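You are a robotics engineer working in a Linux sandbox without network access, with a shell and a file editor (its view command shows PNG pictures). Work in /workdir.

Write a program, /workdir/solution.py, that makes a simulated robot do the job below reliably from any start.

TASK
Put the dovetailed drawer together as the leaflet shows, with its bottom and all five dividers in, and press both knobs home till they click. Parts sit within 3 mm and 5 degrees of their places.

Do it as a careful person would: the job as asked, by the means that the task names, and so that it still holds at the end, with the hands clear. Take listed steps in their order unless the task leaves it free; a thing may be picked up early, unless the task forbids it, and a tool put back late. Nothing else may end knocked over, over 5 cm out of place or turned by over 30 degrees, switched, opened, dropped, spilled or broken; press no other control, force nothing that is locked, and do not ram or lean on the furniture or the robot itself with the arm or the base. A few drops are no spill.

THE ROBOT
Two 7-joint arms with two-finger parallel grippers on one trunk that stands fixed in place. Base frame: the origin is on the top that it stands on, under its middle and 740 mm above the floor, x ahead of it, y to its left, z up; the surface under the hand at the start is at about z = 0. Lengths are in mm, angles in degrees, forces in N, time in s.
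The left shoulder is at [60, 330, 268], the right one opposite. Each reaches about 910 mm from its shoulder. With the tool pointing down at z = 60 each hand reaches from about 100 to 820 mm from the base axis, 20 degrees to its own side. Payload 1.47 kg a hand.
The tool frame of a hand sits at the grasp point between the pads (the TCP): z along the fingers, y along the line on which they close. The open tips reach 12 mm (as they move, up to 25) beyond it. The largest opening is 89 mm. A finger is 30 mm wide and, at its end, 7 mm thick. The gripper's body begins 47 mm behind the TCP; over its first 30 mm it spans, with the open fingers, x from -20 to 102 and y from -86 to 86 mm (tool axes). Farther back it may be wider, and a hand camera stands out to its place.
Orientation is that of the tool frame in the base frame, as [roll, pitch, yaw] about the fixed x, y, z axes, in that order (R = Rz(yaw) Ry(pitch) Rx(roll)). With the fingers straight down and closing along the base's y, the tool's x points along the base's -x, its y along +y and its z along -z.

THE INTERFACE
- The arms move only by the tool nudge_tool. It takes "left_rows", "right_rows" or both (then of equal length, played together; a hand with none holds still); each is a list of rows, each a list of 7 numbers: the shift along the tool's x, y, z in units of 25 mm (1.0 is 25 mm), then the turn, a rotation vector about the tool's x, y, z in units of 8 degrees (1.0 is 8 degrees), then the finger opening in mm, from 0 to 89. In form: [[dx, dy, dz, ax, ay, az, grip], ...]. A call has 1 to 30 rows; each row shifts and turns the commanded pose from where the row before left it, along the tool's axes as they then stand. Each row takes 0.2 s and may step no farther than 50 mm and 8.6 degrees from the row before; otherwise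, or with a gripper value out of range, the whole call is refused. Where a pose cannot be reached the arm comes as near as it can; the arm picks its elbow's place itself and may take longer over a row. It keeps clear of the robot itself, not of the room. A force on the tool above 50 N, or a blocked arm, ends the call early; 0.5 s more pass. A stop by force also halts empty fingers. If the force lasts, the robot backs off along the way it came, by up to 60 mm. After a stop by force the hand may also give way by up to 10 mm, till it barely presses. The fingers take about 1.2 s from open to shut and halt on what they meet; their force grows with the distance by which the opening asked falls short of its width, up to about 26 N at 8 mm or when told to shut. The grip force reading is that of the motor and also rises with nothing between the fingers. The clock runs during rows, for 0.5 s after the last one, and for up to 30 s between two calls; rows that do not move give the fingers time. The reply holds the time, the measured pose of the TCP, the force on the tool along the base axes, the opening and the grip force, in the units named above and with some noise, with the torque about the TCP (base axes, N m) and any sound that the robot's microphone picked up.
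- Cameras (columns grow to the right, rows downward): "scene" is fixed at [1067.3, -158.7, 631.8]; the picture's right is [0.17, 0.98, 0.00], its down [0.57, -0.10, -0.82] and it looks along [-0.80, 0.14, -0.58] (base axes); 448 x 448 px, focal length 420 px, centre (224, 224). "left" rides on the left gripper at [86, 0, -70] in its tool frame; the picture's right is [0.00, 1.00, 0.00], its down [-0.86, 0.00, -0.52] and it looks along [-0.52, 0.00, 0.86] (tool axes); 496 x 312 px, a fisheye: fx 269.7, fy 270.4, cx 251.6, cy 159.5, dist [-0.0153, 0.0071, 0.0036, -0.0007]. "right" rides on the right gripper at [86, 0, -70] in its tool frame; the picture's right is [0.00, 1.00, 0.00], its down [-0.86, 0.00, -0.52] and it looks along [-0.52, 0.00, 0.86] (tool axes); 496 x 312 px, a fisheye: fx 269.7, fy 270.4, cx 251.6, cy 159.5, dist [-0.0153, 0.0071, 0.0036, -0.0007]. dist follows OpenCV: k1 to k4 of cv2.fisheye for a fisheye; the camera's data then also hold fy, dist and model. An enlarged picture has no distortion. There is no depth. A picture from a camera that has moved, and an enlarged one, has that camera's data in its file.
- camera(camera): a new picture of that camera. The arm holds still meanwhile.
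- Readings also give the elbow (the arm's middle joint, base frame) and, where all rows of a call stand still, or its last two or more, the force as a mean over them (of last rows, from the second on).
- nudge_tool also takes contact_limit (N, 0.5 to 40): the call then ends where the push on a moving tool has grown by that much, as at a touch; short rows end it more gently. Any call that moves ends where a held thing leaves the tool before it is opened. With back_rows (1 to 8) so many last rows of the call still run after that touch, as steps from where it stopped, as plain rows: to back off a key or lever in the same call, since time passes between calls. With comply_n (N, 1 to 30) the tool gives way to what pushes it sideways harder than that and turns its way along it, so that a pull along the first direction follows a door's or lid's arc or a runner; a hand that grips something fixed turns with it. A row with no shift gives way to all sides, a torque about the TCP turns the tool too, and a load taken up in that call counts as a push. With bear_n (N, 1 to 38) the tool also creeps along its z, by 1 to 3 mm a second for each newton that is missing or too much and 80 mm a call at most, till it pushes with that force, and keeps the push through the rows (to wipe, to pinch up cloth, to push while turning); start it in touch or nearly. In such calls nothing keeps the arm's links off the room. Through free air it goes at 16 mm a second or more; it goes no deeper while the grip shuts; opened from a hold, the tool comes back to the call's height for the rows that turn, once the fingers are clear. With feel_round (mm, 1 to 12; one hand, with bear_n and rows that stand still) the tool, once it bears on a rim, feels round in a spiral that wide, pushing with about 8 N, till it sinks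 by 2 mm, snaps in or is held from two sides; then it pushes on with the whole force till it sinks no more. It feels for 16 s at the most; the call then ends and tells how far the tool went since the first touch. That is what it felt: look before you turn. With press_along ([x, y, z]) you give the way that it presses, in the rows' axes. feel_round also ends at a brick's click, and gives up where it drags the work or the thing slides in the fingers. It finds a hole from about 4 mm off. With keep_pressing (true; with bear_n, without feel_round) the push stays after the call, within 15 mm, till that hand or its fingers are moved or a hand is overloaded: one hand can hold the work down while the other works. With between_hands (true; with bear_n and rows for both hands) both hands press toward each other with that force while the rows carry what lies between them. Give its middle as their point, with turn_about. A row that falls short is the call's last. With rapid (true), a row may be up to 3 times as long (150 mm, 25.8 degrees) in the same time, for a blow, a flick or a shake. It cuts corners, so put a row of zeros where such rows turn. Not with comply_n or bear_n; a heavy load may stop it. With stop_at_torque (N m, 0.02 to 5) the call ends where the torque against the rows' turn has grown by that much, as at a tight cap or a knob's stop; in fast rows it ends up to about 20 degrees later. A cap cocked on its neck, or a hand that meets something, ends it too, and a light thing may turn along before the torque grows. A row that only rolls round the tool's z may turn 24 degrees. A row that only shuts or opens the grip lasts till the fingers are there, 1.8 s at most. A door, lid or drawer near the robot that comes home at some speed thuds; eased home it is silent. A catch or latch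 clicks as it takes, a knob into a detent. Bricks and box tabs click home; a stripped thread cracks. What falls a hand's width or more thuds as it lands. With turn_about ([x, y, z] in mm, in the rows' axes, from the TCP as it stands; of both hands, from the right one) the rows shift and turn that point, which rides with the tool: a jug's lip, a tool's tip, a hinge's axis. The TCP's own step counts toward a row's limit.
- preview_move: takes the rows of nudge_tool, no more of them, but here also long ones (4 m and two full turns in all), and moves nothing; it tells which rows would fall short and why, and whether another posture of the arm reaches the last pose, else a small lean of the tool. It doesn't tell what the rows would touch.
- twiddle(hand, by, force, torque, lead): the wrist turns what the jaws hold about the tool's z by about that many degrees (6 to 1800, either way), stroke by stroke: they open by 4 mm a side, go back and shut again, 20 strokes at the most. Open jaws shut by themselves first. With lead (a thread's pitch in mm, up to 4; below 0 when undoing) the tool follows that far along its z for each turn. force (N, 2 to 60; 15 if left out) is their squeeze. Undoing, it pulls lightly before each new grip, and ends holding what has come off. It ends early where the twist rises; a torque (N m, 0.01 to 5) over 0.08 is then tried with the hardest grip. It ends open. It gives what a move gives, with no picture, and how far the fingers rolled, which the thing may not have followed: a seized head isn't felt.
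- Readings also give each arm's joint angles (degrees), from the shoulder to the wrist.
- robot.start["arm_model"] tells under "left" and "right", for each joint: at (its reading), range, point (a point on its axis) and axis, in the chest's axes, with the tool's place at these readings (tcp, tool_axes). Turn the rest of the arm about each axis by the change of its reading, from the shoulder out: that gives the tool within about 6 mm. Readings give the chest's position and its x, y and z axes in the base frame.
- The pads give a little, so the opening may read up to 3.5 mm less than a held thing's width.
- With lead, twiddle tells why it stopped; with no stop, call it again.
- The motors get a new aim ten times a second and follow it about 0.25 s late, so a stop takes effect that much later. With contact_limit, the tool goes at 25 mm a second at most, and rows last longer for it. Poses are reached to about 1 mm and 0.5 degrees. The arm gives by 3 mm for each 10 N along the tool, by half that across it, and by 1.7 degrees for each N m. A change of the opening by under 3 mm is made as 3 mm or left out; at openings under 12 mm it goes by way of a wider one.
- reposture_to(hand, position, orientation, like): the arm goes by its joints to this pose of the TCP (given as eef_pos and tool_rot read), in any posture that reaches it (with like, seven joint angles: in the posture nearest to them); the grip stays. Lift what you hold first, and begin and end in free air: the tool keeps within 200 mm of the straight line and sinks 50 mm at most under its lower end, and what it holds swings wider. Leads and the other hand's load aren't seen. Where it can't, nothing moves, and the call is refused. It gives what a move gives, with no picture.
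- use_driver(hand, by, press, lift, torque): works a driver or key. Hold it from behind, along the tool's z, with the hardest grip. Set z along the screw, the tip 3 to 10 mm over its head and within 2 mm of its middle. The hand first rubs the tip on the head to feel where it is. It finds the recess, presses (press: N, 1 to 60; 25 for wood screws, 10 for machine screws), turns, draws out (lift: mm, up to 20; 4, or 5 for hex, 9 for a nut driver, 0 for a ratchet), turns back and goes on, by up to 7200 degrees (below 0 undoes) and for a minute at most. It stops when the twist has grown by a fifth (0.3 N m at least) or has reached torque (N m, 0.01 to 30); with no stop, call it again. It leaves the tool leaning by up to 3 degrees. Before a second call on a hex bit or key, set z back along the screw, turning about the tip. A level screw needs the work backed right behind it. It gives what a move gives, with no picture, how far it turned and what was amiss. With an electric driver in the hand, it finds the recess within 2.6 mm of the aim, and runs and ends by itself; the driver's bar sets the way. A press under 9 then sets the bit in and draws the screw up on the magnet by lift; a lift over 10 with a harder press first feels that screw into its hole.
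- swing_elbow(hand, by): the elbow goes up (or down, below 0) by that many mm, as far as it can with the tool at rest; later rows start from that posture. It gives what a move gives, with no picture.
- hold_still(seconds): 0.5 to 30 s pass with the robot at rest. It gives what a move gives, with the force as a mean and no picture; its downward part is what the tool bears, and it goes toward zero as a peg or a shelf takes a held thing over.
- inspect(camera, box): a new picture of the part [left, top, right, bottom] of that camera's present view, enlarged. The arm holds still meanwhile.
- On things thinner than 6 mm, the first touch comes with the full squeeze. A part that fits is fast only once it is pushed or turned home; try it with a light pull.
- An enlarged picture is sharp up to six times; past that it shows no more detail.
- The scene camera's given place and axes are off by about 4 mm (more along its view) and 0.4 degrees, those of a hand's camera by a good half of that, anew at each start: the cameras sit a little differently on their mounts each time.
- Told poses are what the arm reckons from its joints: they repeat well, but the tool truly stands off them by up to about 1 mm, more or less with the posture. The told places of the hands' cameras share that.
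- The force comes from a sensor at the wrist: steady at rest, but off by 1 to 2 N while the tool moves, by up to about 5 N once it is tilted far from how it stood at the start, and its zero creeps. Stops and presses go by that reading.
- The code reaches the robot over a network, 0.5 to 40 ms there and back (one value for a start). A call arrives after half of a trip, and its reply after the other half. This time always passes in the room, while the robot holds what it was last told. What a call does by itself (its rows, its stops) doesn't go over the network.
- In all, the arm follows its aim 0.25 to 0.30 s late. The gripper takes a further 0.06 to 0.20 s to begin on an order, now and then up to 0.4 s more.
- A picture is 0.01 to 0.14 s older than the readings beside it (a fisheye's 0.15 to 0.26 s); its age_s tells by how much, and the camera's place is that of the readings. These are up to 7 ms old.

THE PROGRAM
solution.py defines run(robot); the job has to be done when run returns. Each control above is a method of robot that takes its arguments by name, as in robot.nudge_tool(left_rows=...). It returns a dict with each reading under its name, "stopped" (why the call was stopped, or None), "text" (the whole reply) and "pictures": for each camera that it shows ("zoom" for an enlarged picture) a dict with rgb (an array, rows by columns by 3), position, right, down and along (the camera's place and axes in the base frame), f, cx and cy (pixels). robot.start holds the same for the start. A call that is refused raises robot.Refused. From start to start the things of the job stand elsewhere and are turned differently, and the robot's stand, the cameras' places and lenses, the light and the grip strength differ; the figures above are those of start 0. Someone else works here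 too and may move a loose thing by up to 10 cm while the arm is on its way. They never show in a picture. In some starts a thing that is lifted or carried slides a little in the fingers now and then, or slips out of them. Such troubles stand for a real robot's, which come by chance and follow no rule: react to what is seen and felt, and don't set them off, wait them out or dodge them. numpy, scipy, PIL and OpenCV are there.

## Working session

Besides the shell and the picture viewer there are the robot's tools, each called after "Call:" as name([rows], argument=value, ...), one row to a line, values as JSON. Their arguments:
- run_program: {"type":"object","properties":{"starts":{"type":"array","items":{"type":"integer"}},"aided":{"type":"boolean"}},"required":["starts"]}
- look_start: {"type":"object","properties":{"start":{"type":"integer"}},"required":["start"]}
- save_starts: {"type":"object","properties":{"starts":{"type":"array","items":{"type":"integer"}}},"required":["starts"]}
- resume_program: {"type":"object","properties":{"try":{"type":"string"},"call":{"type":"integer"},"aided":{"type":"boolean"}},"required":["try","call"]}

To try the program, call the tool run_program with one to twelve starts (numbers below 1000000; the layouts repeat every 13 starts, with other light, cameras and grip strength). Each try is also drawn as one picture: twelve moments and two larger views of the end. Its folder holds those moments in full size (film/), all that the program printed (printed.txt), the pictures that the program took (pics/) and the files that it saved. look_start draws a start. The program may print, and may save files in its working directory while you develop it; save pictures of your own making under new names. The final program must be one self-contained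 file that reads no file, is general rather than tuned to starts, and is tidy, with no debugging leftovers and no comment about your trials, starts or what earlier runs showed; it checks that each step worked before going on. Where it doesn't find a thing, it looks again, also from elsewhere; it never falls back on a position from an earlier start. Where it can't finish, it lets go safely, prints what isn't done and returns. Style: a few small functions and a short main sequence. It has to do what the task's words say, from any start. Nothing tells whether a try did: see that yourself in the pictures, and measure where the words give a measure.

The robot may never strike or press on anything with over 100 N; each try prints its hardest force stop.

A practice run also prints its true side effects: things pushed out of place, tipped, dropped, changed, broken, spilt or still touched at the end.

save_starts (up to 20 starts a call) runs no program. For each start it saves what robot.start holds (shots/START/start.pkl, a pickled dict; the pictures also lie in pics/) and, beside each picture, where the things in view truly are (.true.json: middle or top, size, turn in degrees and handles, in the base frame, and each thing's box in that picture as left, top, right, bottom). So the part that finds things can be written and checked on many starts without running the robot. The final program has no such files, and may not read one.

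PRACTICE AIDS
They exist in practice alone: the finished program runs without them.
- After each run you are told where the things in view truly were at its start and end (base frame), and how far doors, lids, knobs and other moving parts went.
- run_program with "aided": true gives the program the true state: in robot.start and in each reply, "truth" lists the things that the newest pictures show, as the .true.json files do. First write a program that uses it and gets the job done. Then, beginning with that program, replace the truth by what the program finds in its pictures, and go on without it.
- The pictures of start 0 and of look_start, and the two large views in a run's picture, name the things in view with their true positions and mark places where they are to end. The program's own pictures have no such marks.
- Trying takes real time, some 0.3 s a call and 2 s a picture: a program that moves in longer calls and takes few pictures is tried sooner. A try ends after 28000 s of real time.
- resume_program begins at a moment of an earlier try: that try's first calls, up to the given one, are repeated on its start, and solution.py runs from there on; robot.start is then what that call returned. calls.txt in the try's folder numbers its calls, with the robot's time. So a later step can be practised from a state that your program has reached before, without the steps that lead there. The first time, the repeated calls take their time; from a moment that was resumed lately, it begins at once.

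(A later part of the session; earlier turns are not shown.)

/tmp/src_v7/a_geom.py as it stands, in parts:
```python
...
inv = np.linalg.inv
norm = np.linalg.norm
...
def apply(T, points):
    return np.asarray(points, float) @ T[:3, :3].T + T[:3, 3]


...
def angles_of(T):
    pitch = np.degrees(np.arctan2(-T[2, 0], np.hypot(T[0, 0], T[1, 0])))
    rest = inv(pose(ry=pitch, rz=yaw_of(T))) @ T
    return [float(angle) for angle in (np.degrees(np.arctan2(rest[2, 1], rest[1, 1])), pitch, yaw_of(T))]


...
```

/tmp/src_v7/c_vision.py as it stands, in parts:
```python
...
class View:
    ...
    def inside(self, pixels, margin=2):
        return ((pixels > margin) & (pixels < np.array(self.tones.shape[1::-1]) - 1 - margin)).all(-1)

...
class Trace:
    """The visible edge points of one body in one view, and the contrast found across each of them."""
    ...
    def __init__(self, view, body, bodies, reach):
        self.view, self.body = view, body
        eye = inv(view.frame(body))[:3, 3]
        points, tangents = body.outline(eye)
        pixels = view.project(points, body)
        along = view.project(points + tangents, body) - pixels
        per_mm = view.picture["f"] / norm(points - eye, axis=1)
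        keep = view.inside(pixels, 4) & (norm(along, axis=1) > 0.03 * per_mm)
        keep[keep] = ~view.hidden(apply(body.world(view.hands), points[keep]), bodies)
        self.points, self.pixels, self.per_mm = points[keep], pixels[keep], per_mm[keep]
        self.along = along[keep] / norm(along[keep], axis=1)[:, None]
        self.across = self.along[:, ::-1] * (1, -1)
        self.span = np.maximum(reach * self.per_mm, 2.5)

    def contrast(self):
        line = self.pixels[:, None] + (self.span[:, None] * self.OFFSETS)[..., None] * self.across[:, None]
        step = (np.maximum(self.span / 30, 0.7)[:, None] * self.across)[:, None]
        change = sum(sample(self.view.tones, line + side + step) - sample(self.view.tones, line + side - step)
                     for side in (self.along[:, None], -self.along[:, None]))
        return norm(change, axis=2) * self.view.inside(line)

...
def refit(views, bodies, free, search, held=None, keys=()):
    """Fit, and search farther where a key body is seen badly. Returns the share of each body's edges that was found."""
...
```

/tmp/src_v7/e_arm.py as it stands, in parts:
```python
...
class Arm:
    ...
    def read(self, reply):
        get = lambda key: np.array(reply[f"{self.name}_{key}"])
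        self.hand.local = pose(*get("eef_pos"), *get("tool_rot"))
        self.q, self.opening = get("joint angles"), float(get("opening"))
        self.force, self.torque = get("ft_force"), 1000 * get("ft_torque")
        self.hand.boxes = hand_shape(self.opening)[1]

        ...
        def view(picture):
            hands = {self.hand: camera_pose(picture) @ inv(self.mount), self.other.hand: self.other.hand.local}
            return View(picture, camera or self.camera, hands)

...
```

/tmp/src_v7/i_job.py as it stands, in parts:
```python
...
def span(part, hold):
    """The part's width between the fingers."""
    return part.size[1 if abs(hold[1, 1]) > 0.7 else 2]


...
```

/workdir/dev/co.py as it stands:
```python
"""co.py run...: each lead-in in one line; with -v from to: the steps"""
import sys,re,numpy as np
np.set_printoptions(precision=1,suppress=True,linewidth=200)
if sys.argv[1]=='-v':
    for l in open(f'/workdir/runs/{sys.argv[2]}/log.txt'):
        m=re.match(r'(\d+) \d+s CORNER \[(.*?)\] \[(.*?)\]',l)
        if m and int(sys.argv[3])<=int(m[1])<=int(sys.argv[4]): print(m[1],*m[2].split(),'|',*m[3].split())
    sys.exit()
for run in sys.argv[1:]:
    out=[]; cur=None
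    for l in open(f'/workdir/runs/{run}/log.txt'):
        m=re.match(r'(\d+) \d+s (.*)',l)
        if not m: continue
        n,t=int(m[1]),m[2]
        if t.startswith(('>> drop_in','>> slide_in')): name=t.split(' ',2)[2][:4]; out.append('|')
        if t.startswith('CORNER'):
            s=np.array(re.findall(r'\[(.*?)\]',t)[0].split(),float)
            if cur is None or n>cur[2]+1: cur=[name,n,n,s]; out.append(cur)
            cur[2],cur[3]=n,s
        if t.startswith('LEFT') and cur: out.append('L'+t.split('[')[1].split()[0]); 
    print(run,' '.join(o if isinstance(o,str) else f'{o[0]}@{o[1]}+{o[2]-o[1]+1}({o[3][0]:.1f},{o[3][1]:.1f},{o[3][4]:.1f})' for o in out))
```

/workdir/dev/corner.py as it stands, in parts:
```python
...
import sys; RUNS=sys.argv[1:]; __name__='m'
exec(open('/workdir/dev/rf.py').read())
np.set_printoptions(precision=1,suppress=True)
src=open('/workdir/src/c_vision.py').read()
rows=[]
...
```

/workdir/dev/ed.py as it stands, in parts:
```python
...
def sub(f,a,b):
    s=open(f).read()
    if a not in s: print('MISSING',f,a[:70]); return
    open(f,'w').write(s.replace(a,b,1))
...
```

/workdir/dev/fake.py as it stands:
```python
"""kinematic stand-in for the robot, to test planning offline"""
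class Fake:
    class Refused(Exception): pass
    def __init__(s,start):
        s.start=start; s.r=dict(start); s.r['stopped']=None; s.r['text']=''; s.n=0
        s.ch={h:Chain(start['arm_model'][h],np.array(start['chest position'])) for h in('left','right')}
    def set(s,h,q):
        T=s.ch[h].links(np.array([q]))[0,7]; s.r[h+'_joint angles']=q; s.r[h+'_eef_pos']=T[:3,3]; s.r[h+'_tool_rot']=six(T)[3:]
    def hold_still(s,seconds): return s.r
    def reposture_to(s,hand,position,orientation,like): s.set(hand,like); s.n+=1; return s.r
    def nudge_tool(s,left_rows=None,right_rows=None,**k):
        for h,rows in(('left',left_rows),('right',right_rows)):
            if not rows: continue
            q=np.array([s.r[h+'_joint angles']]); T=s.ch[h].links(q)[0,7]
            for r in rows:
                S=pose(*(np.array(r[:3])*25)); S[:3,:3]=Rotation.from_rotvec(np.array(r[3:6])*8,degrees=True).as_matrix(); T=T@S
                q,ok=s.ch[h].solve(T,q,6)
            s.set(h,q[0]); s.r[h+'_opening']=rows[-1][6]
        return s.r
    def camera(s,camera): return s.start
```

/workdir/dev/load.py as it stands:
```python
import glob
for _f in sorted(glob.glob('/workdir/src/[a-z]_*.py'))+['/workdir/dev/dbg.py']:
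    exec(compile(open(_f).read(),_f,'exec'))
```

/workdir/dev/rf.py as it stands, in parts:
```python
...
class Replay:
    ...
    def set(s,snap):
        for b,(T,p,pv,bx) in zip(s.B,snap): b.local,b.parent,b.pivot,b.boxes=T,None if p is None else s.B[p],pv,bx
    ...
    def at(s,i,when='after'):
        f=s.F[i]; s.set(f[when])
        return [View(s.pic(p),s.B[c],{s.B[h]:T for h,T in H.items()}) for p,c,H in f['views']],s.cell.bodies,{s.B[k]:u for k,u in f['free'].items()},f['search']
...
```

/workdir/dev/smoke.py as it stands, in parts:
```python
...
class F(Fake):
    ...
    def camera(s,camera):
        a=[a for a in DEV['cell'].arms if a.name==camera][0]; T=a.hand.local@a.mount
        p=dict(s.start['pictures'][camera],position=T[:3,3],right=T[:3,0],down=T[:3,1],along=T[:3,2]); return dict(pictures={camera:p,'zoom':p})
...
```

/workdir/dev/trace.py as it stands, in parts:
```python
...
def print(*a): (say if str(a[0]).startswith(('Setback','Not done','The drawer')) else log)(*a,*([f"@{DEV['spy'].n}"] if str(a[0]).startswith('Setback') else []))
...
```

```bash
cd /workdir && cat > dev/bp.py <<'E'
"""bp.py runs: how far the bottom truly stands out, after its step and at the end; sides' slide when tipped"""
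import sys,re,numpy as np
for run in sys.argv[1:]:
    f=None; out=[]; on=False; sl=[]; tip=False
    for l in open(run+'/log.txt'):
        if '<< slide_in_bottom' in l: on=True
        m=re.search(r'  (front|bottom) \d\.\d\d err \[(.*?)\]',l)
        if m:
            e=np.array(m[2].split(),float)
            if m[1]=='front': f=e
            elif on: out.append(round(float(f[1]-e[2]),1))
    if out: print(run[5:],out[:2],out[-2:])
E
python3 dev/bp.py runs/03[345]*; python3 dev/fl.py 035_start81 $(grep -E ">> slide_in_bottom" runs/035_start81/log.txt | head -1 | cut -d' ' -f1) 460 | cut -c1-230
```

```text
034_start69 [1.5, 1.5] [0.5, 0.5]
035_start70 [0.5, 0.5] [0.5, 0.5]
035_start71 [0.3, 0.2] [0.3, 0.0]
035_start72 [0.5, 0.5] [0.5, -0.5]
035_start74 [1.2, 1.2] [-0.2, 0.0]
035_start75 [1.7, 1.7] [0.7, 0.7]
035_start76 [0.5, 0.5] [-0.6, 0.4]
035_start77 [0.6, 0.5] [0.5, 0.6]
035_start78 [0.5, 0.5] [0.7, 0.7]
035_start79 [1.5, 1.5] [0.6, 0.5]
035_start80 [0.5, 0.5] [0.0, 0.0]
035_start81 [1.5, 1.5] [0.5, -0.5]
336 >> slide_in_bottom bottom
336 >> pick right bottom
346 F20/3v bot .70[1.1 0.6 -1.1]-0.3/93
351 F21/3v bot .80[1.1 0.5 -0.4]-0.4/93
364 F22/1v fro .98[0.1 -0.4 0.1]0.1 ls .93[-0.7 -1.4 0.1]-0.2 rs .78[-0.2 -0.6 0.1]0.4
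377 F23/5v fro 1[0.5 0.4 -3.1]-0.2/129 ls .74[1.3 -0.5 -1]0.0/38 rs .68[0 -1.4 -1.6]0.2/38 bot .87[1.6 1.1 1.8]0.4/40
384 F24/5v fro .99[0.5 1 -3.2]-0.1/129 ls .89[1.4 -0.5 0]0.0/38 rs .83[0.7 -1.1 -1.7]0.4/38 bot .89[1.6 1.2 0.9]0.4/40
392 F25/5v fro .82[0.3 0.7 -3]-0.2/129 ls .69[0.2 -0.4 1.8]0.0/38 rs .85[0.5 -1 -1]0.4/38 bot .92[2.2 0.3 0.7]-0.1/39
400 F26/5v fro .89[1.2 0.8 -3.5]-0.3/129 ls .78[0.6 -0.3 0.8]0.0/38 rs .85[0.4 -0.9 -2.1]0.4/38 bot .89[1.5 0.8 0.2]0.1/39
454 Setback: the bottom does not go in @454
454 >> stand_clear
457 >> slide_in_bottom bottom
```

```bash
cd /workdir && python3 dev/co.py runs/../runs/x 2>/dev/null; python3 dev/co.py 035_start71 035_start80 035_start81 | cut -c1-260; python3 dev/co.py -v 035_start81 400 454 | cut -c1-90 | awk 'NR%2==0'; cat dev/rf.py
```

```text
035_start71 | | | bott@426+48(3.3,0.0,0.0) | bott@529+43(-0.6,0.6,0.5) L-1.1 | L-0.3 | long@709+29(-0.1,0.1,-0.0) L-0.3 | long@813+35(-0.5,1.4,1.4) L0.3 | shor@921+31(-0.9,-0.1,-0.0) L0. | shor@1022+31(-0.6,0.3,0.5) L19.8 L0.3 | shor@1140+31(-0.3,0.1,-0.2) L0.
035_start80 | | | bott@383+43(-0.5,0.9,0.6) L9.2 | bott@502+46(3.4,0.0,0.0) | bott@604+48(-0.5,2.2,1.3) L1.9 | L-0.4 | long@794+30(0.1,0.3,0.4) L-0.6 | long@898+31(-0.2,0.1,0.1) L-0. | shor@1003+31(-0.6,-0.4,-0.2) L-0.1 | shor@1103+31(-0.3,0.3,0.6) L18.9 L-0.1
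035_start81 | | | bott@404+46(3.5,0.0,0.0) | bott@508+57(-0.5,-0.7,0.5) L0.7 | L0.4 | long@706+30(-0.4,0.0,0.2) L0.1 | long@809+30(-0.1,0.5,0.1) L-0. | shor@908+30(-0.3,0.1,0.2) L18.9 L-1.2 | shor@1017+31(-0.7,0.3,-0.0) L20.1 L0.6 | shor@1136+30(-0.2,0.2,0.4) 
405 0.9 0. -1. 0.9 0. 0. | -0.1 -0.1 -0.1 -0.1 -0.1 0.2
407 0.9 0. -3. 0.9 0. 0. | -0. 0. -0.1 -0. 0. 0.2
409 0.9 0. -5. 0.9 0. 0. | 0. -0.1 0.2 0. -0. -0.1
411 0.9 0. -7. 0.9 0. 0. | -0.1 -0.1 0.5 -0.1 -0.1 0.2
413 0.9 0. -9. 0.9 0. 0. | -0. -0.2 3.1 -0. -0.1 0.3
415 0.9 1.3 -6.5 0.9 1.3 0. | -0.1 0. -0.3 -0.1 -0. 0.4
417 0.9 1.3 -8.5 0.9 1.3 0. | 0.1 0.2 1.8 0.1 0. -0.1
419 0.9 -1.3 -6. 0.9 -1.3 0. | 0. -0.2 -0. 0. -0. -0.2
421 0.9 -1.3 -8. 0.9 -1.3 0. | -0.1 -0.2 0.3 -0.1 0. 0.3
423 0.9 -1.3 -6.5 0.9 -1.3 0. | -0.1 -0.2 -0.3 -0.1 -0. 0.2
425 2.1 0. -7.5 2.1 0. 0. | -0.1 0. -0.2 -0.1 -0. 0.3
427 2.1 0. -6. 2.1 0. 0. | 0. -0. 0.1 0. -0.1 -0.1
429 1.5 2.6 -7. 1.5 2.6 0. | -0. -0.1 0. -0. -0.1 0.1
431 1.5 2.6 -9. 1.5 2.6 0. | 0.1 0.1 2.3 0.1 0. 0.1
433 1.5 -2.6 -6.5 1.5 -2.6 0. | 0.1 -0. 0.3 0.1 0. 0.1
435 1.5 -2.6 -8.5 1.5 -2.6 0. | 0. 0.2 1.5 0. 0. 0.3
437 2.7 1.3 -6. 2.7 1.3 0. | -0.1 -0.1 0. -0.1 -0.1 0.3
439 2.7 1.3 -8. 2.7 1.3 0. | -0. -0.3 0.5 -0. -0.1 0.2
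441 2.7 1.3 -6.5 2.7 1.3 0. | -0. -0.2 -0. -0. -0.1 0.2
443 2.7 -1.3 -7.5 2.7 -1.3 0. | -0.1 0.1 -0.3 -0.1 -0. 0.4
445 2.7 -1.3 -6. 2.7 -1.3 0. | 0.2 0. 0.2 0.2 0. -0.5
447 3.5 0. -7. 3.5 0. 0. | -0.1 -0.1 -0.2 -0.1 -0. 0.2
449 3.5 0. -5.5 3.5 0. 0. | -0. -0.1 -0.2 -0. -0.1 0.
"""replay of logged fits: Replay(run).at(i) -> views,bodies,free,search"""
import os; os.environ['OPENBLAS_NUM_THREADS']='1'
exec(open('/workdir/dev/load.py').read()); exec(open('/workdir/dev/fake.py').read())
class Replay:
    def __init__(s,d):
        s.d=glob.glob(f'/workdir/runs/{d}')[0]; s.cell=Cell(Fake(pickle.load(open(s.d+'/start.pkl','rb')))); s.kit=Kit(); s.cell.parts=s.kit.parts
        s.B=s.kit.parts+[s.kit.drawer]+[x for a in s.cell.arms for x in(a.hand,a.camera,a.witness)]; s.F=pickle.load(open(s.d+'/fits.pkl','rb'))
        calls=[l.split() for l in open(s.d+'/calls.txt')]; shots=[int(c[0]) for c in calls if c[3] in('camera','inspect')]
        fs=sorted((f for f in glob.glob(s.d+'/pics/*.png') if '/000_' not in f),key=lambda f:int(os.path.basename(f).split('_')[0]))
        if 'runs/018' in s.d:
            ref=[int(l.split()[0]) for l in open(s.d+'/log.txt') if 'REFUSED' in l]
            for r in ref: shots=[n+(n>=r) for n in shots]
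        shots=shots[-len(fs):]; s.files={f"{n:03d}_{os.path.basename(f)[:-4].split('_')[1]}":f for n,f in zip(shots,fs)}
    def set(s,snap):
        for b,(T,p,pv,bx) in zip(s.B,snap): b.local,b.parent,b.pivot,b.boxes=T,None if p is None else s.B[p],pv,bx
    def pic(s,p): return dict(p,rgb=np.array(Image.open(s.files[p['file']]).convert('RGB')))
    def at(s,i,when='after'):
        f=s.F[i]; s.set(f[when])
        return [View(s.pic(p),s.B[c],{s.B[h]:T for h,T in H.items()}) for p,c,H in f['views']],s.cell.bodies,{s.B[k]:u for k,u in f['free'].items()},f['search']
if __name__=='__main__':
    os.path.exists('pics/m.png') and os.remove('pics/m.png')
    R=Replay(sys.argv[1]); ims=[]
    for i in map(int,sys.argv[2:]):
        V,B,free,_=R.at(i); sh=[b for b in B if len(b.points) and any(b.rides(f) for f in free)]
        ims+=[overlay(v,B,sh,1) for v in V]
    tile(ims,min(3,len(ims)))
```

```bash
cd /workdir && python3 dev/rf.py 035_start81 26 && python3 -c "
from PIL import Image; print(Image.open('/workdir/pics/m.png').size)"
```

```text
(1488, 992)
```

View /workdir/pics/m.png

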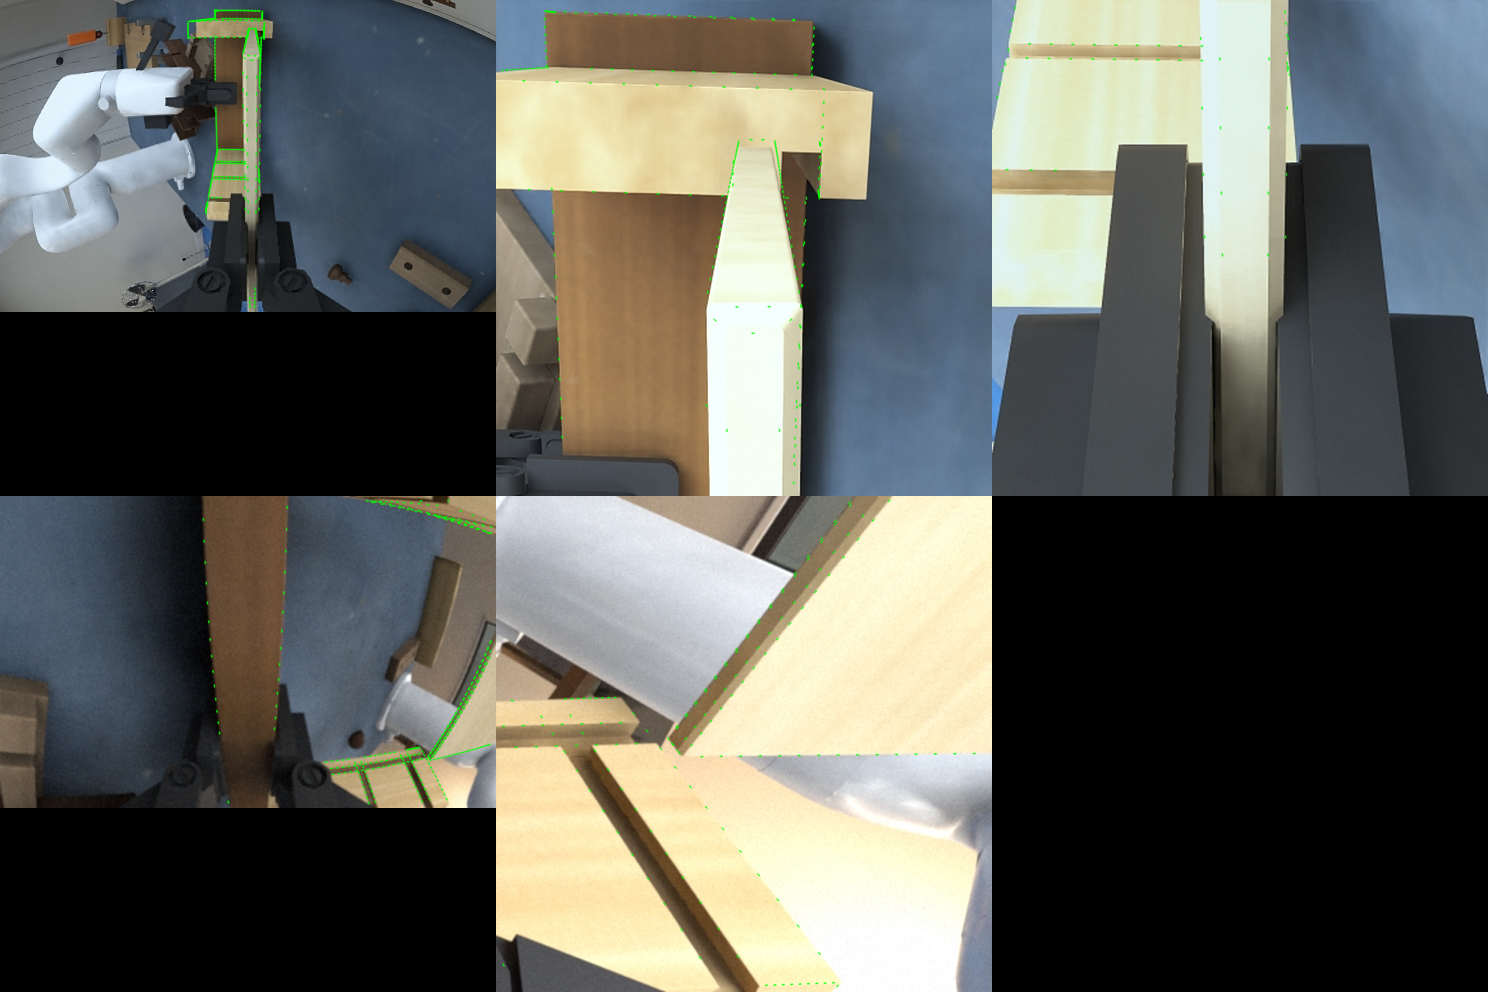

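```bash
cd /workdir && cat > dev/sd.py <<'E'
"""sd.py run...: the sides' poses in the drawer in each fit while it is tipped"""
import sys; A=sys.argv[1:]; sys.argv=sys.argv[:1]; __name__='x'
exec(open('/workdir/dev/rf.py').read()); np.set_printoptions(precision=1,suppress=True,linewidth=200)
for run in A:
    R=Replay(run); k=R.kit; last=-99
    for i,f in enumerate(R.F):
        R.set(f['after'])
        if k.drawer.parent is None or R.B.index(k.sides[0]) not in f['free']: continue
        if f['n']-last>50: print(run,'call',f['n'])
        last=f['n']
        def d(s):
            T=s.pivot@inv(s.seat)@s.local@inv(s.pivot); return f"dz{T[2,3]:5.1f} ang {np.array(angles_of(T))} rear {apply(s.local,(76,0,10))-apply(s.seat,(76,0,10))}"
        print(f"  F{i} s{f['search']}",' | '.join(map(d,k.sides)))
E
python3 dev/sd.py 035_start81 035_start71 035_start80 | awk '/call/{c=0} {if(c++<6)print}'
```

```text
035_start81 call 377
  F23 s6 dz  0.1 ang [0.1 1.2 0.3] rear [-0.7 -0.  -3.1] | dz -0.2 ang [-0.   1.9  0.4] rear [-1.  -0.1 -5.2]
  F24 s3 dz -0.0 ang [0.1 0.2 0.2] rear [-0.5 -0.  -0.6] | dz -0.4 ang [0.  1.8 0.5] rear [-1.3 -0.1 -5.2]
  F25 s4 dz  0.0 ang [ 0.2 -0.3  0.2] rear [-0.5 -0.   0.9] | dz -0.1 ang [0.2 2.1 0.5] rear [-1.4 -0.1 -5.6]
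  F26 s0 dz -1.0 ang [ 0.2 -0.3  0.4] rear [-1.   0.  -0.1] | dz -0.9 ang [0.2 2.3 0.7] rear [-1.8 -0.2 -6.9]
035_start81 call 476
  F28 s6 dz  0.0 ang [-0.1  1.5 -0.2] rear [ 0.4 -0.1 -3.9] | dz -0.3 ang [-0.1  1.4  0.1] rear [-0.2 -0.1 -4. ]
  F29 s3 dz -0.1 ang [-0.2  1.4 -0.2] rear [ 0.4 -0.  -3.8] | dz -0.3 ang [-0.   1.3  0.2] rear [-0.4 -0.1 -3.7]
  F30 s4 dz -0.6 ang [-0.   1.4 -0.2] rear [ 0.4 -0.1 -4.1] | dz -1.2 ang [0.  1.  0.2] rear [-0.5 -0.1 -3.9]
  F31 s0 dz -0.8 ang [ 0.   1.5 -0.1] rear [ 0.2 -0.1 -4.6] | dz -1.5 ang [0.  1.1 0.2] rear [-0.5 -0.1 -4.4]
035_start81 call 575
  F32 s4 dz -4.4 ang [0.2 1.2 0.1] rear [-0.3 -0.1 -7.4] | dz -3.5 ang [ 0.1  0.7 -0.1] rear [ 0.4 -0.1 -5.3]
035_start71 call 397
  F21 s6 dz -0.0 ang [-0.3  1.8  0.1] rear [-0.2 -0.1 -4.6] | dz -0.4 ang [-0.1  1.6  0.3] rear [-0.7 -0.1 -4.5]
  F22 s3 dz  0.1 ang [-0.5  1.9  0.1] rear [-0.2 -0.1 -4.8] | dz -0.2 ang [-0.2  1.6  0.3] rear [-0.7 -0.1 -4.5]
  F23 s4 dz -0.3 ang [-0.   2.   0.1] rear [-0.3 -0.1 -5.5] | dz -0.3 ang [-0.4  1.6  0.4] rear [-1.  -0.1 -4.4]
  F24 s0 dz  0.3 ang [0.2 2.3 0.3] rear [-0.6 -0.1 -5.7] | dz -0.2 ang [-0.7  1.6  0.3] rear [-0.9 -0.1 -4.3]
035_start71 call 501
  F26 s6 dz  0.0 ang [0.1 0.9 0.1] rear [-0.2 -0.  -2.4] | dz -0.4 ang [-0.2  1.8  0.4] rear [-1.  -0.1 -5.2]
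  F27 s3 dz -0.0 ang [0.2 0.7 0.2] rear [-0.4 -0.  -1.9] | dz -0.5 ang [-0.3  1.9  0.4] rear [-1.  -0.1 -5.3]
  F28 s4 dz  0.6 ang [0.2 2.4 0.2] rear [-0.5 -0.1 -5.6] | dz -1.2 ang [-0.5  1.6  0.4] rear [-1.1 -0.1 -5.3]
  F29 s0 dz  1.3 ang [0.2 2.6 0.1] rear [-0.4 -0.1 -5.6] | dz -0.4 ang [-0.8  1.5  0.3] rear [-0.8 -0.1 -4.4]
035_start71 call 582
  F30 s4 dz -1.8 ang [0.5 1.8 0.3] rear [-0.9 -0.2 -6.3] | dz -1.7 ang [-0.8  1.5  0.3] rear [-0.7 -0.1 -5.5]
035_start80 call 355
  F23 s6 dz  0.8 ang [0.2 0.9 0.5] rear [-1.2  0.  -1.6] | dz -1.2 ang [0.  2.1 0.3] rear [-0.8 -0.1 -6.6]
  F24 s3 dz -0.1 ang [0.  0.7 0.1] rear [-0.3 -0.  -2. ] | dz -1.7 ang [0.1 1.8 0.2] rear [-0.5 -0.1 -6.4]
  F25 s4 dz -1.2 ang [ 0.   1.6 -0.2] rear [ 0.5 -0.1 -5.2] | dz -1.6 ang [0.1 1.5 0.1] rear [-0.2 -0.1 -5.5]
  F26 s0 dz -1.2 ang [0.1 1.3 0. ] rear [-0.1 -0.  -4.7] | dz -1.8 ang [-0.1  1.1  0.4] rear [-1.1 -0.1 -4.5]
035_start80 call 436
  F27 s4 dz -0.8 ang [0.3 1.1 0.4] rear [-1.  -0.  -3.7] | dz -2.2 ang [-0.1  0.5  0.1] rear [-0.2 -0.1 -3.5]
  F28 s12 dz -1.5 ang [0.  1.7 0.5] rear [-1.3 -0.1 -5.9] | dz -2.0 ang [-0.1 -0.  -0.4] rear [ 1.  -0.1 -2. ]
  F29 s3 dz -2.4 ang [-0.1  1.5  0. ] rear [-0.1 -0.1 -6.2] | dz -2.6 ang [ 0.  -0.  -0.2] rear [ 0.6 -0.1 -2.6]
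  F31 s6 dz -0.1 ang [-0.1  1.4  0.2] rear [-0.5 -0.  -3.7] | dz  0.1 ang [-0.2  1.3  0.5] rear [-1.2 -0.  -3.2]
  F32 s3 dz -0.3 ang [-0.2  1.1  0.4] rear [-0.9 -0.  -3.2] | dz  0.1 ang [-0.2  1.1  0.5] rear [-1.3 -0.  -2.9]
035_start80 call 574
  F38 s6 dz -0.1 ang [-0.  2.  0.] rear [-0.1 -0.1 -5.1] | dz -0.1 ang [-0.1  1.8  0.4] rear [-1.  -0.1 -4.8]
  F39 s3 dz -0.1 ang [-0.2  2.   0. ] rear [-0.  -0.1 -5.3] | dz -0.3 ang [-0.2  1.8  0.3] rear [-0.8 -0.1 -5.1]
  F40 s4 dz  0.6 ang [ 0.1  2.  -0. ] rear [ 0.1 -0.1 -4.6] | dz -1.0 ang [-0.3  1.3  0.2] rear [-0.6 -0.1 -4.5]
  F41 s0 dz  0.5 ang [ 0.   1.7 -0. ] rear [ 0.1 -0.  -3.9] | dz -0.9 ang [-0.3  0.9  0.4] rear [-0.9 -0.1 -3.3]
035_start80 call 662
  F42 s4 dz  1.2 ang [0.2 2.4 0.1] rear [-0.3 -0.1 -4.9] | dz -0.9 ang [-0.3  0.  -0. ] rear [ 0.  -0.  -0.9]
```

```bash
cd /workdir && python3 dev/rf.py 035_start81 24
```

```text
(no output)
```

View /workdir/pics/m.png

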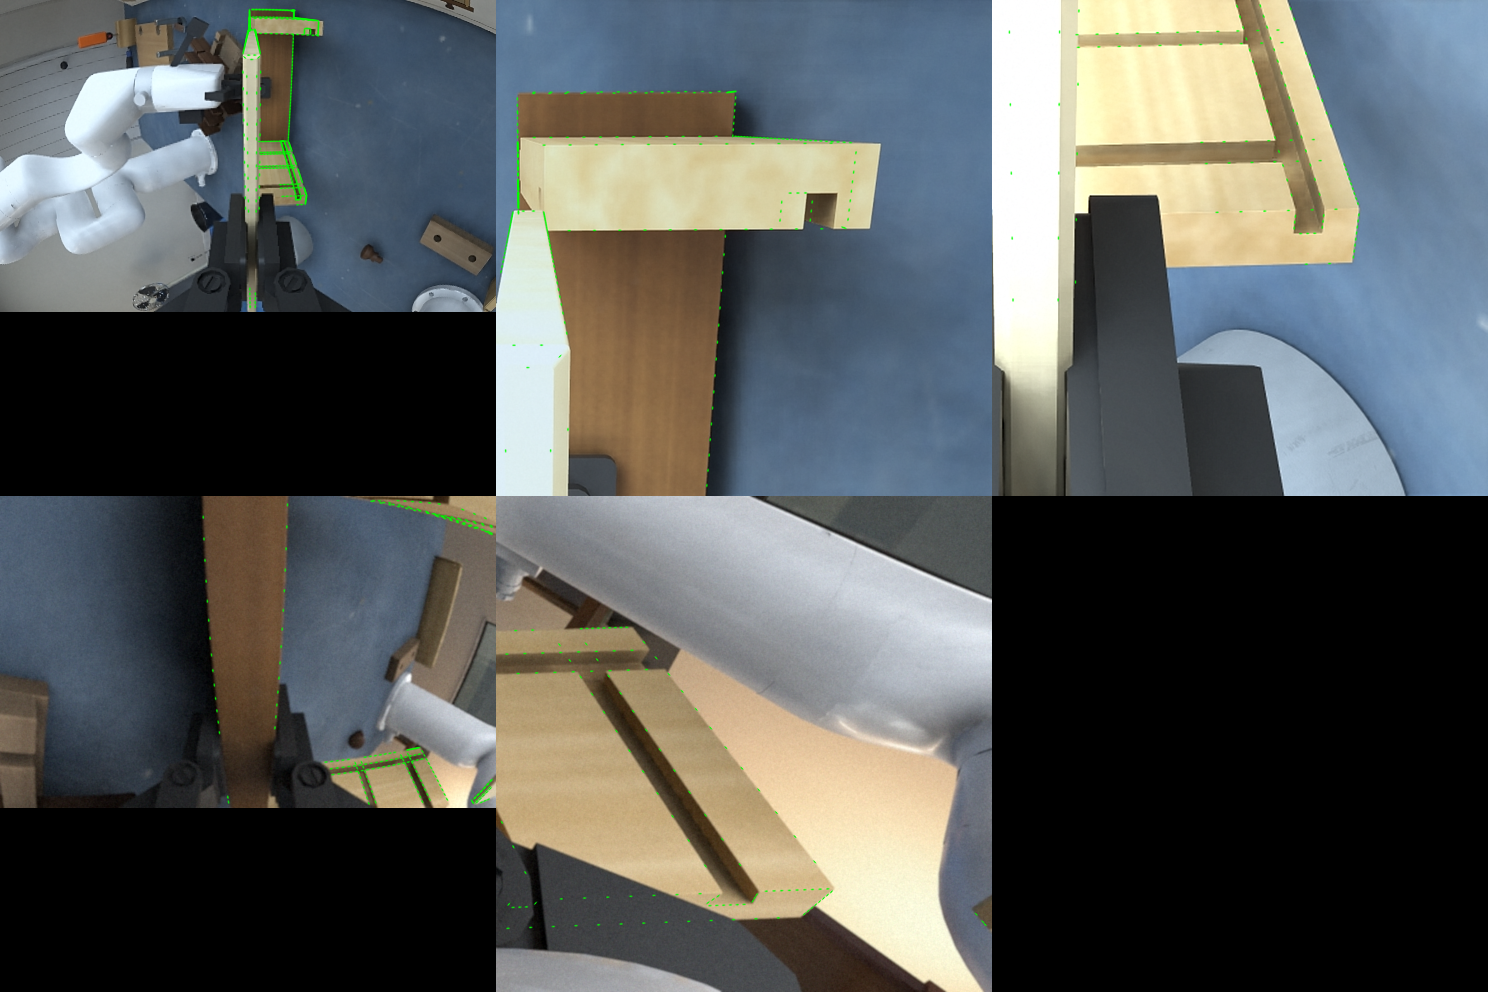

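```bash
cd /workdir && cat > dev/tip.py <<'E'
"""tip.py variant run...: replays the tipped fits chained; prints rear z and the share of rear-face points found"""
import sys; VAR=sys.argv[1]; A=sys.argv[2:]; sys.argv=sys.argv[:1]; __name__='x'
exec(open('/workdir/dev/rf.py').read()); np.set_printoptions(precision=1,suppress=True,linewidth=200)
def rear(V,B,s):
    ok=[]
    for v in V:
        if v.camera.name=='witness' and not 1: continue
        t=Trace(v,s,B,0.8)
        if not len(t.points): continue
        m=(t.points[:,0]>75.9)&(t.points[:,2]<13)&(t.per_mm>2.5)
        if m.any(): c=t.contrast()[m]; w=abs(Trace.OFFSETS[None]*t.span[m,None])<np.maximum(0.6*t.per_mm[m,None],1.5); ok+=list((c*w).max(1)>0.1)
    return f'{sum(ok)}/{len(ok)}'
for run in A:
    R=Replay(run); k=R.kit; last=-99; carry=None; line=''
    for i,f in enumerate(R.F):
        R.set(f['after'])
        if k.drawer.parent is None or R.B.index(k.sides[0]) not in f['free'] or f['n']==last: continue
        first=f['n']-last>25; last=f['n']
        if first and f['search']!=6: carry=None; continue
        if not first and carry is None: continue
        V,B,free,search=R.at(i,'before')
        if first: print(line); line=f'{run[9:]}@{f["n"]}'
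        else:
            for b,T in carry.items(): b.local=T
        if VAR=='old': R.set(f['after'])
        else:
            for s in k.sides: free[s]=eval(VAR)
            refit(V,B,free,search,k.bottom,[k.front,k.bottom])
        carry={b:b.local for b in free}
        line+=' | '+' '.join(f"{(apply(s.local,(76,0,10))-apply(s.seat,(76,0,10)))[2]:5.1f}:{rear(V,B,s):5}" for s in k.sides)
    print(line,end='')
E
RUNS="034_start69 035_start70 035_start71 035_start72 035_start74 035_start75 035_start76 035_start77 035_start78 035_start79 035_start80 035_start81"; python3 dev/tip.py old $RUNS
```

```text
69@399 |  -4.6:21/21  -4.1:21/23 |  -4.3:21/21  -3.7:22/23 |  -4.4:15/15  -3.1:1/2   |  -4.4:16/16  -3.7:1/2  
69@755 |  -5.2:21/21  -4.6:21/23 |  -4.8:21/21  -4.0:21/23 |  -4.4:19/19  -3.9:1/2   |  -4.2:16/16  -3.6:1/2  
70@367 |  -4.0:19/21  -4.9:17/21 |  -3.7:19/21  -4.5:21/21 |  -3.7:1/2    -4.5:20/20 |  -3.9:1/2    -4.1:19/19
71@397 |  -4.6:21/21  -4.5:21/23 |  -4.8:21/21  -4.5:21/23 |  -5.5:18/18  -4.4:2/2   |  -5.7:19/19  -4.3:2/2  
71@501 |  -2.4:8/21   -5.2:21/23 |  -1.9:5/21   -5.3:21/23 |  -5.6:18/18  -5.3:1/2   |  -5.6:20/20  -4.4:1/2  
72@580 |  -4.9:15/21  -4.3:20/23 |  -5.0:15/21  -4.2:20/23 |  -4.5:17/21  -3.3:1/2   |  -4.5:19/19  -3.7:1/2  
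74@334 |  -6.5:19/20  -6.3:21/21 |  -7.6:19/20  -7.0:21/21 |  -7.9:2/2    -7.6:22/22 |  -8.3:2/2    -8.1:19/19
75@360 |  -3.6:19/21  -4.8:21/23 |  -4.5:21/21  -4.7:21/23 |  -4.0:20/20  -4.2:1/2   |  -3.6:19/19  -3.9:1/2  
76@330 |  -4.1:20/23  -5.0:15/21 |  -2.8:21/23  -3.4:21/21 |  -3.9:1/2    -3.9:20/20 |  -4.5:1/2    -4.5:19/19
77@333 |  -5.6:19/22  -6.3:21/21 |  -4.9:20/22  -5.3:21/21 |  -3.8:1/2    -4.7:20/20 |  -3.9:1/2    -4.5:20/20
78@379 |  -4.7:21/21  -4.4:21/23 |  -4.6:21/21  -4.2:21/23 |  -4.8:17/17  -2.7:1/2   |  -4.9:15/15  -3.2:1/2  
79@384 |  -4.4:20/22  -4.6:21/21 |  -4.1:20/22  -4.5:21/21 |  -4.6:1/2    -5.0:18/18 |  -4.5:1/2    -4.7:20/20
80@355 |  -1.6:6/21   -6.6:2/23  |  -2.0:6/21   -6.4:1/23  |  -5.2:17/18  -5.5:1/2   |  -4.7:18/18  -4.5:1/2  
80@472 |  -3.7:22/23  -3.2:19/21 |  -3.2:22/23  -2.9:19/21 |  -4.5:18/20  -3.0:2/2   |  -4.0:15/16  -1.9:2/2  
80@574 |  -5.1:21/21  -4.8:20/23 |  -5.3:21/21  -5.1:20/23 |  -4.6:18/19  -4.5:1/2   |  -3.9:17/17  -3.3:1/2  
81@377 |  -3.1:7/21   -5.2:20/23 |  -0.6:5/21   -5.2:20/23 |   0.9:6/17   -5.6:1/2   |  -0.1:8/14   -6.9:1/2  
81@476 |  -3.9:21/21  -4.0:20/23 |  -3.8:21/21  -3.7:20/23 |  -4.1:13/13  -3.9:1/2   |  -4.6:15/15  -4.4:1/2  
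```

```bash
cd /workdir && cat > /tmp/e.py <<'E'
exec(open('/workdir/dev/ed.py').read())
sub('src/c_vision.py',"""        keep = view.inside(pixels, 4) & (norm(along, axis=1) > 0.03 * per_mm)
""","""        thinned = 0.03 + 0.5 * (np.arange(len(points)) * 0.618 % 1) ** 2  # an edge that is seen end on keeps few points
        keep = view.inside(pixels, 4) & (norm(along, axis=1) > thinned * per_mm)
""")
E
python3 /tmp/e.py; RUNS="034_start69 035_start70 035_start71 035_start72 035_start74 035_start75 035_start76 035_start77 035_start78 035_start79 035_start80 035_start81"; (python3 dev/tip.py "(0,0,1.5,0.3,1,0.7)" $RUNS > /tmp/t1 &  python3 dev/tip.py "(0,0,1.5,0.3,0.4,0.7)" $RUNS > /tmp/t2; wait); cat /tmp/t1; echo; cat /tmp/t2
```

```text
69@399 |  -4.4:21/21  -4.0:21/23 |  -4.2:21/21  -3.7:22/23 |  -4.4:16/16  -3.1:1/2   |  -4.5:16/16  -3.7:1/2  
69@755 |  -5.0:21/21  -4.4:21/23 |  -4.5:21/21  -3.8:21/23 |  -4.7:19/19  -4.0:1/2   |  -4.7:16/16  -4.2:1/2  
70@367 |  -4.1:19/21  -5.0:21/21 |  -3.7:19/21  -4.7:21/21 |  -3.9:1/2    -4.3:20/20 |  -3.9:1/2    -4.0:19/19
71@397 |  -4.8:21/21  -4.6:21/23 |  -5.1:21/21  -4.8:21/23 |  -5.4:19/19  -4.4:2/2   |  -5.5:19/19  -3.9:2/2  
71@501 |  -4.9:21/21  -4.7:21/23 |  -5.2:21/21  -4.9:21/23 |  -5.8:18/18  -5.3:1/2   |  -5.9:20/20  -4.7:1/2  
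72@580 |  -4.8:15/21  -4.2:20/23 |  -4.7:21/21  -4.3:20/23 |  -4.3:18/19  -3.6:1/2   |  -4.4:19/19  -3.6:1/2  
74@334 |  -4.5:19/20  -3.6:21/21 |  -4.0:19/20  -2.9:21/21 |  -2.8:2/2    -2.9:21/21 |  -2.9:2/2    -3.3:19/19
75@360 |  -4.3:21/21  -4.7:21/23 |  -4.5:21/21  -4.6:21/23 |  -4.0:19/19  -4.2:1/2   |  -3.6:19/19  -4.0:1/2  
76@330 |  -4.5:20/23  -5.7:16/21 |  -2.9:21/23  -3.6:21/21 |  -3.3:1/2    -3.8:20/20 |  -3.7:1/2    -4.5:19/19
77@333 |  -5.5:19/22  -6.2:21/21 |  -4.7:20/22  -5.2:21/21 |  -3.2:1/2    -4.5:19/20 |  -3.2:1/2    -4.3:20/20
78@379 |  -4.8:21/21  -4.7:21/23 |  -4.8:21/21  -4.5:21/23 |  -5.2:18/18  -3.4:1/2   |  -5.1:14/14  -3.6:1/2  
79@384 |  -4.2:20/22  -4.6:21/21 |  -4.2:20/22  -4.6:21/21 |  -4.5:1/2    -4.8:18/18 |  -4.5:1/2    -4.8:20/20
80@355 |  -3.6:21/21  -3.7:20/23 |  -4.7:21/21  -4.6:20/23 |  -5.5:17/18  -5.8:1/2   |  -4.8:18/18  -5.0:1/2  
80@472 |  -3.8:22/23  -3.4:19/21 |  -3.6:22/23  -3.3:19/21 |  -4.1:16/17  -3.2:2/2   |  -4.5:15/16  -3.1:2/2  
80@574 |  -4.2:21/21  -4.0:19/23 |  -4.8:21/21  -4.8:20/23 |  -4.3:18/19  -4.4:1/2   |  -3.9:17/17  -3.5:1/2  
81@377 |  -4.8:21/21  -4.8:20/23 |  -4.6:21/21  -4.4:20/23 |  -5.5:17/17  -5.0:1/2   |  -5.8:20/21  -5.5:1/2  
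81@476 |  -4.0:21/21  -4.1:20/23 |  -3.9:21/21  -3.9:20/23 |  -4.2:13/13  -4.0:1/2   |  -4.4:14/14  -4.3:1/2  

69@399 |  -5.2:21/21  -4.9:21/23 |  -5.1:21/21  -4.6:22/23 |  -5.2:16/16  -4.0:1/2   |  -5.3:16/16  -4.6:1/2  
69@755 |  -5.4:21/21  -4.9:21/23 |  -5.4:21/21  -4.7:21/23 |  -5.5:19/19  -5.2:1/2   |  -5.3:16/16  -5.1:1/2  
70@367 |  -4.3:19/21  -5.2:21/21 |  -4.2:19/21  -5.1:21/21 |  -4.3:1/2    -4.7:20/20 |  -4.3:1/2    -4.5:19/19
71@397 |  -5.1:21/21  -5.0:21/23 |  -5.2:21/21  -5.0:21/23 |  -5.6:19/19  -4.6:2/2   |  -5.7:19/19  -4.1:2/2  
71@501 |  -5.3:21/21  -5.2:21/23 |  -5.4:21/21  -5.1:21/23 |  -5.7:18/18  -5.4:1/2   |  -5.7:20/20  -4.6:1/2  
72@580 |  -5.2:15/21  -4.5:20/23 |  -5.2:15/21  -4.4:20/23 |  -5.0:16/20  -3.9:1/2   |  -4.8:19/19  -4.2:1/2  
74@334 |  -5.4:21/22  -4.9:21/21 |  -5.9:19/20  -4.8:21/21 |  -4.9:2/2    -4.9:21/21 |  -4.7:2/2    -5.1:19/19
75@360 |  -4.7:21/21  -5.0:21/23 |  -4.8:21/21  -5.0:21/23 |  -4.9:16/20  -4.9:1/2   |  -4.7:16/20  -4.8:1/2  
76@330 |  -4.2:20/23  -5.4:15/21 |  -3.7:21/23  -4.6:21/21 |  -4.3:1/2    -4.8:20/20 |  -4.3:1/2    -5.1:19/19
77@333 |  -4.8:19/22  -5.7:21/21 |  -5.0:20/22  -5.3:21/21 |  -3.5:1/2    -4.8:19/20 |  -3.6:1/2    -4.6:20/20
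78@379 |  -5.0:21/21  -4.9:20/23 |  -5.0:21/21  -4.7:21/23 |  -5.7:18/18  -4.0:1/2   |  -5.9:15/15  -4.5:1/2  
79@384 |  -4.8:20/22  -5.2:21/21 |  -4.7:20/22  -5.1:21/21 |  -5.0:1/2    -5.4:17/18 |  -5.1:1/2    -5.4:20/20
80@355 |  -4.8:21/21  -6.0:1/23  |  -5.0:21/21  -6.7:2/23  |  -5.5:17/18  -6.2:1/2   |  -5.5:17/18  -5.8:1/2  
80@472 |  -4.6:22/23  -4.2:19/21 |  -4.3:22/23  -4.1:19/21 |  -4.9:16/17  -4.1:2/2   |  -5.2:15/16  -4.0:2/2  
80@574 |  -5.3:21/21  -4.9:20/23 |  -5.4:21/21  -5.3:20/23 |  -5.4:18/19  -4.9:1/2   |  -5.3:18/18  -4.6:1/2  
81@377 |  -5.0:21/21  -5.1:20/23 |  -5.0:21/21  -5.0:20/23 |  -5.7:17/17  -5.2:1/2   |  -6.0:20/21  -5.7:1/2  
81@476 |  -4.8:21/21  -4.9:20/23 |  -4.7:21/21  -4.6:20/23 |  -5.2:13/13  -5.1:1/2   |  -5.4:14/14  -5.3:1/2  
```

```bash
cd /workdir && python3 dev/co.py -v 035_start80 500 548 | cut -c1-90 | awk '$10>0.8 || $13>0.8 || NR==1'; echo; python3 dev/co.py -v 035_start71 424 474 | awk '$11>0.8 || $14>0.8 || NR==1'; python3 dev/sd.py 035_start80 | sed -n 9,14p; python3 dev/rf.py 035_start80 34
```

```text
502 0.8 0. 0. 0.8 0. 0. | -0. 0.1 0. -0. 0.1 0.2

426 0.7 0. 0. 0.7 0. 0. | -0. -0.1 -0.1 -0. -0.1 -0.
440 0.7 1.3 -9.5 0.7 1.3 0. | -0. -0.3 1.2 -0. -0.2 0.1
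444 0.7 -1.3 -9. 0.7 -1.3 0. | 0. -0.4 1.3 0. -0.1 -0.2
449 1.9 0. -9.5 1.9 0. 0. | -0. 0.1 2.3 -0. 0.1 0.3
453 1.3 2.6 -9. 1.3 2.6 0. | -0. -0. 1.4 -0. -0. -0.1
458 1.3 -2.6 -9.5 1.3 -2.6 0. | 0.1 -0.2 2.3 0.1 -0. -0.3
463 2.5 1.3 -10. 2.5 1.3 0. | 0. -0.1 2.3 0. 0. -0.
467 2.5 -1.3 -9.5 2.5 -1.3 0. | 0. -0.5 2.4 0. -0.1 0.2
472 3.3 0. -10. 3.3 0. 0. | 0.1 -0.2 2.2 0.1 -0.2 -0.
  F29 s3 dz -2.4 ang [-0.1  1.5  0. ] rear [-0.1 -0.1 -6.2] | dz -2.6 ang [ 0.  -0.  -0.2] rear [ 0.6 -0.1 -2.6]
  F31 s6 dz -0.1 ang [-0.1  1.4  0.2] rear [-0.5 -0.  -3.7] | dz  0.1 ang [-0.2  1.3  0.5] rear [-1.2 -0.  -3.2]
  F32 s3 dz -0.3 ang [-0.2  1.1  0.4] rear [-0.9 -0.  -3.2] | dz  0.1 ang [-0.2  1.1  0.5] rear [-1.3 -0.  -2.9]
  F33 s4 dz -1.2 ang [-0.1  1.3 -0. ] rear [ 0.  -0.1 -4.5] | dz -1.0 ang [-0.2  0.8  0.1] rear [-0.3 -0.  -3. ]
  F34 s12 dz -1.2 ang [-0.2  1.   0.1] rear [-0.3 -0.  -3.8] | dz -1.4 ang [0.1 0.2 0.2] rear [-0.4 -0.  -1.8]
  F35 s3 dz -1.5 ang [-0.1  0.8  0.1] rear [-0.4 -0.  -3.6] | dz -1.9 ang [ 0.1 -0.1  0.2] rear [-0.5 -0.  -1.7]
```

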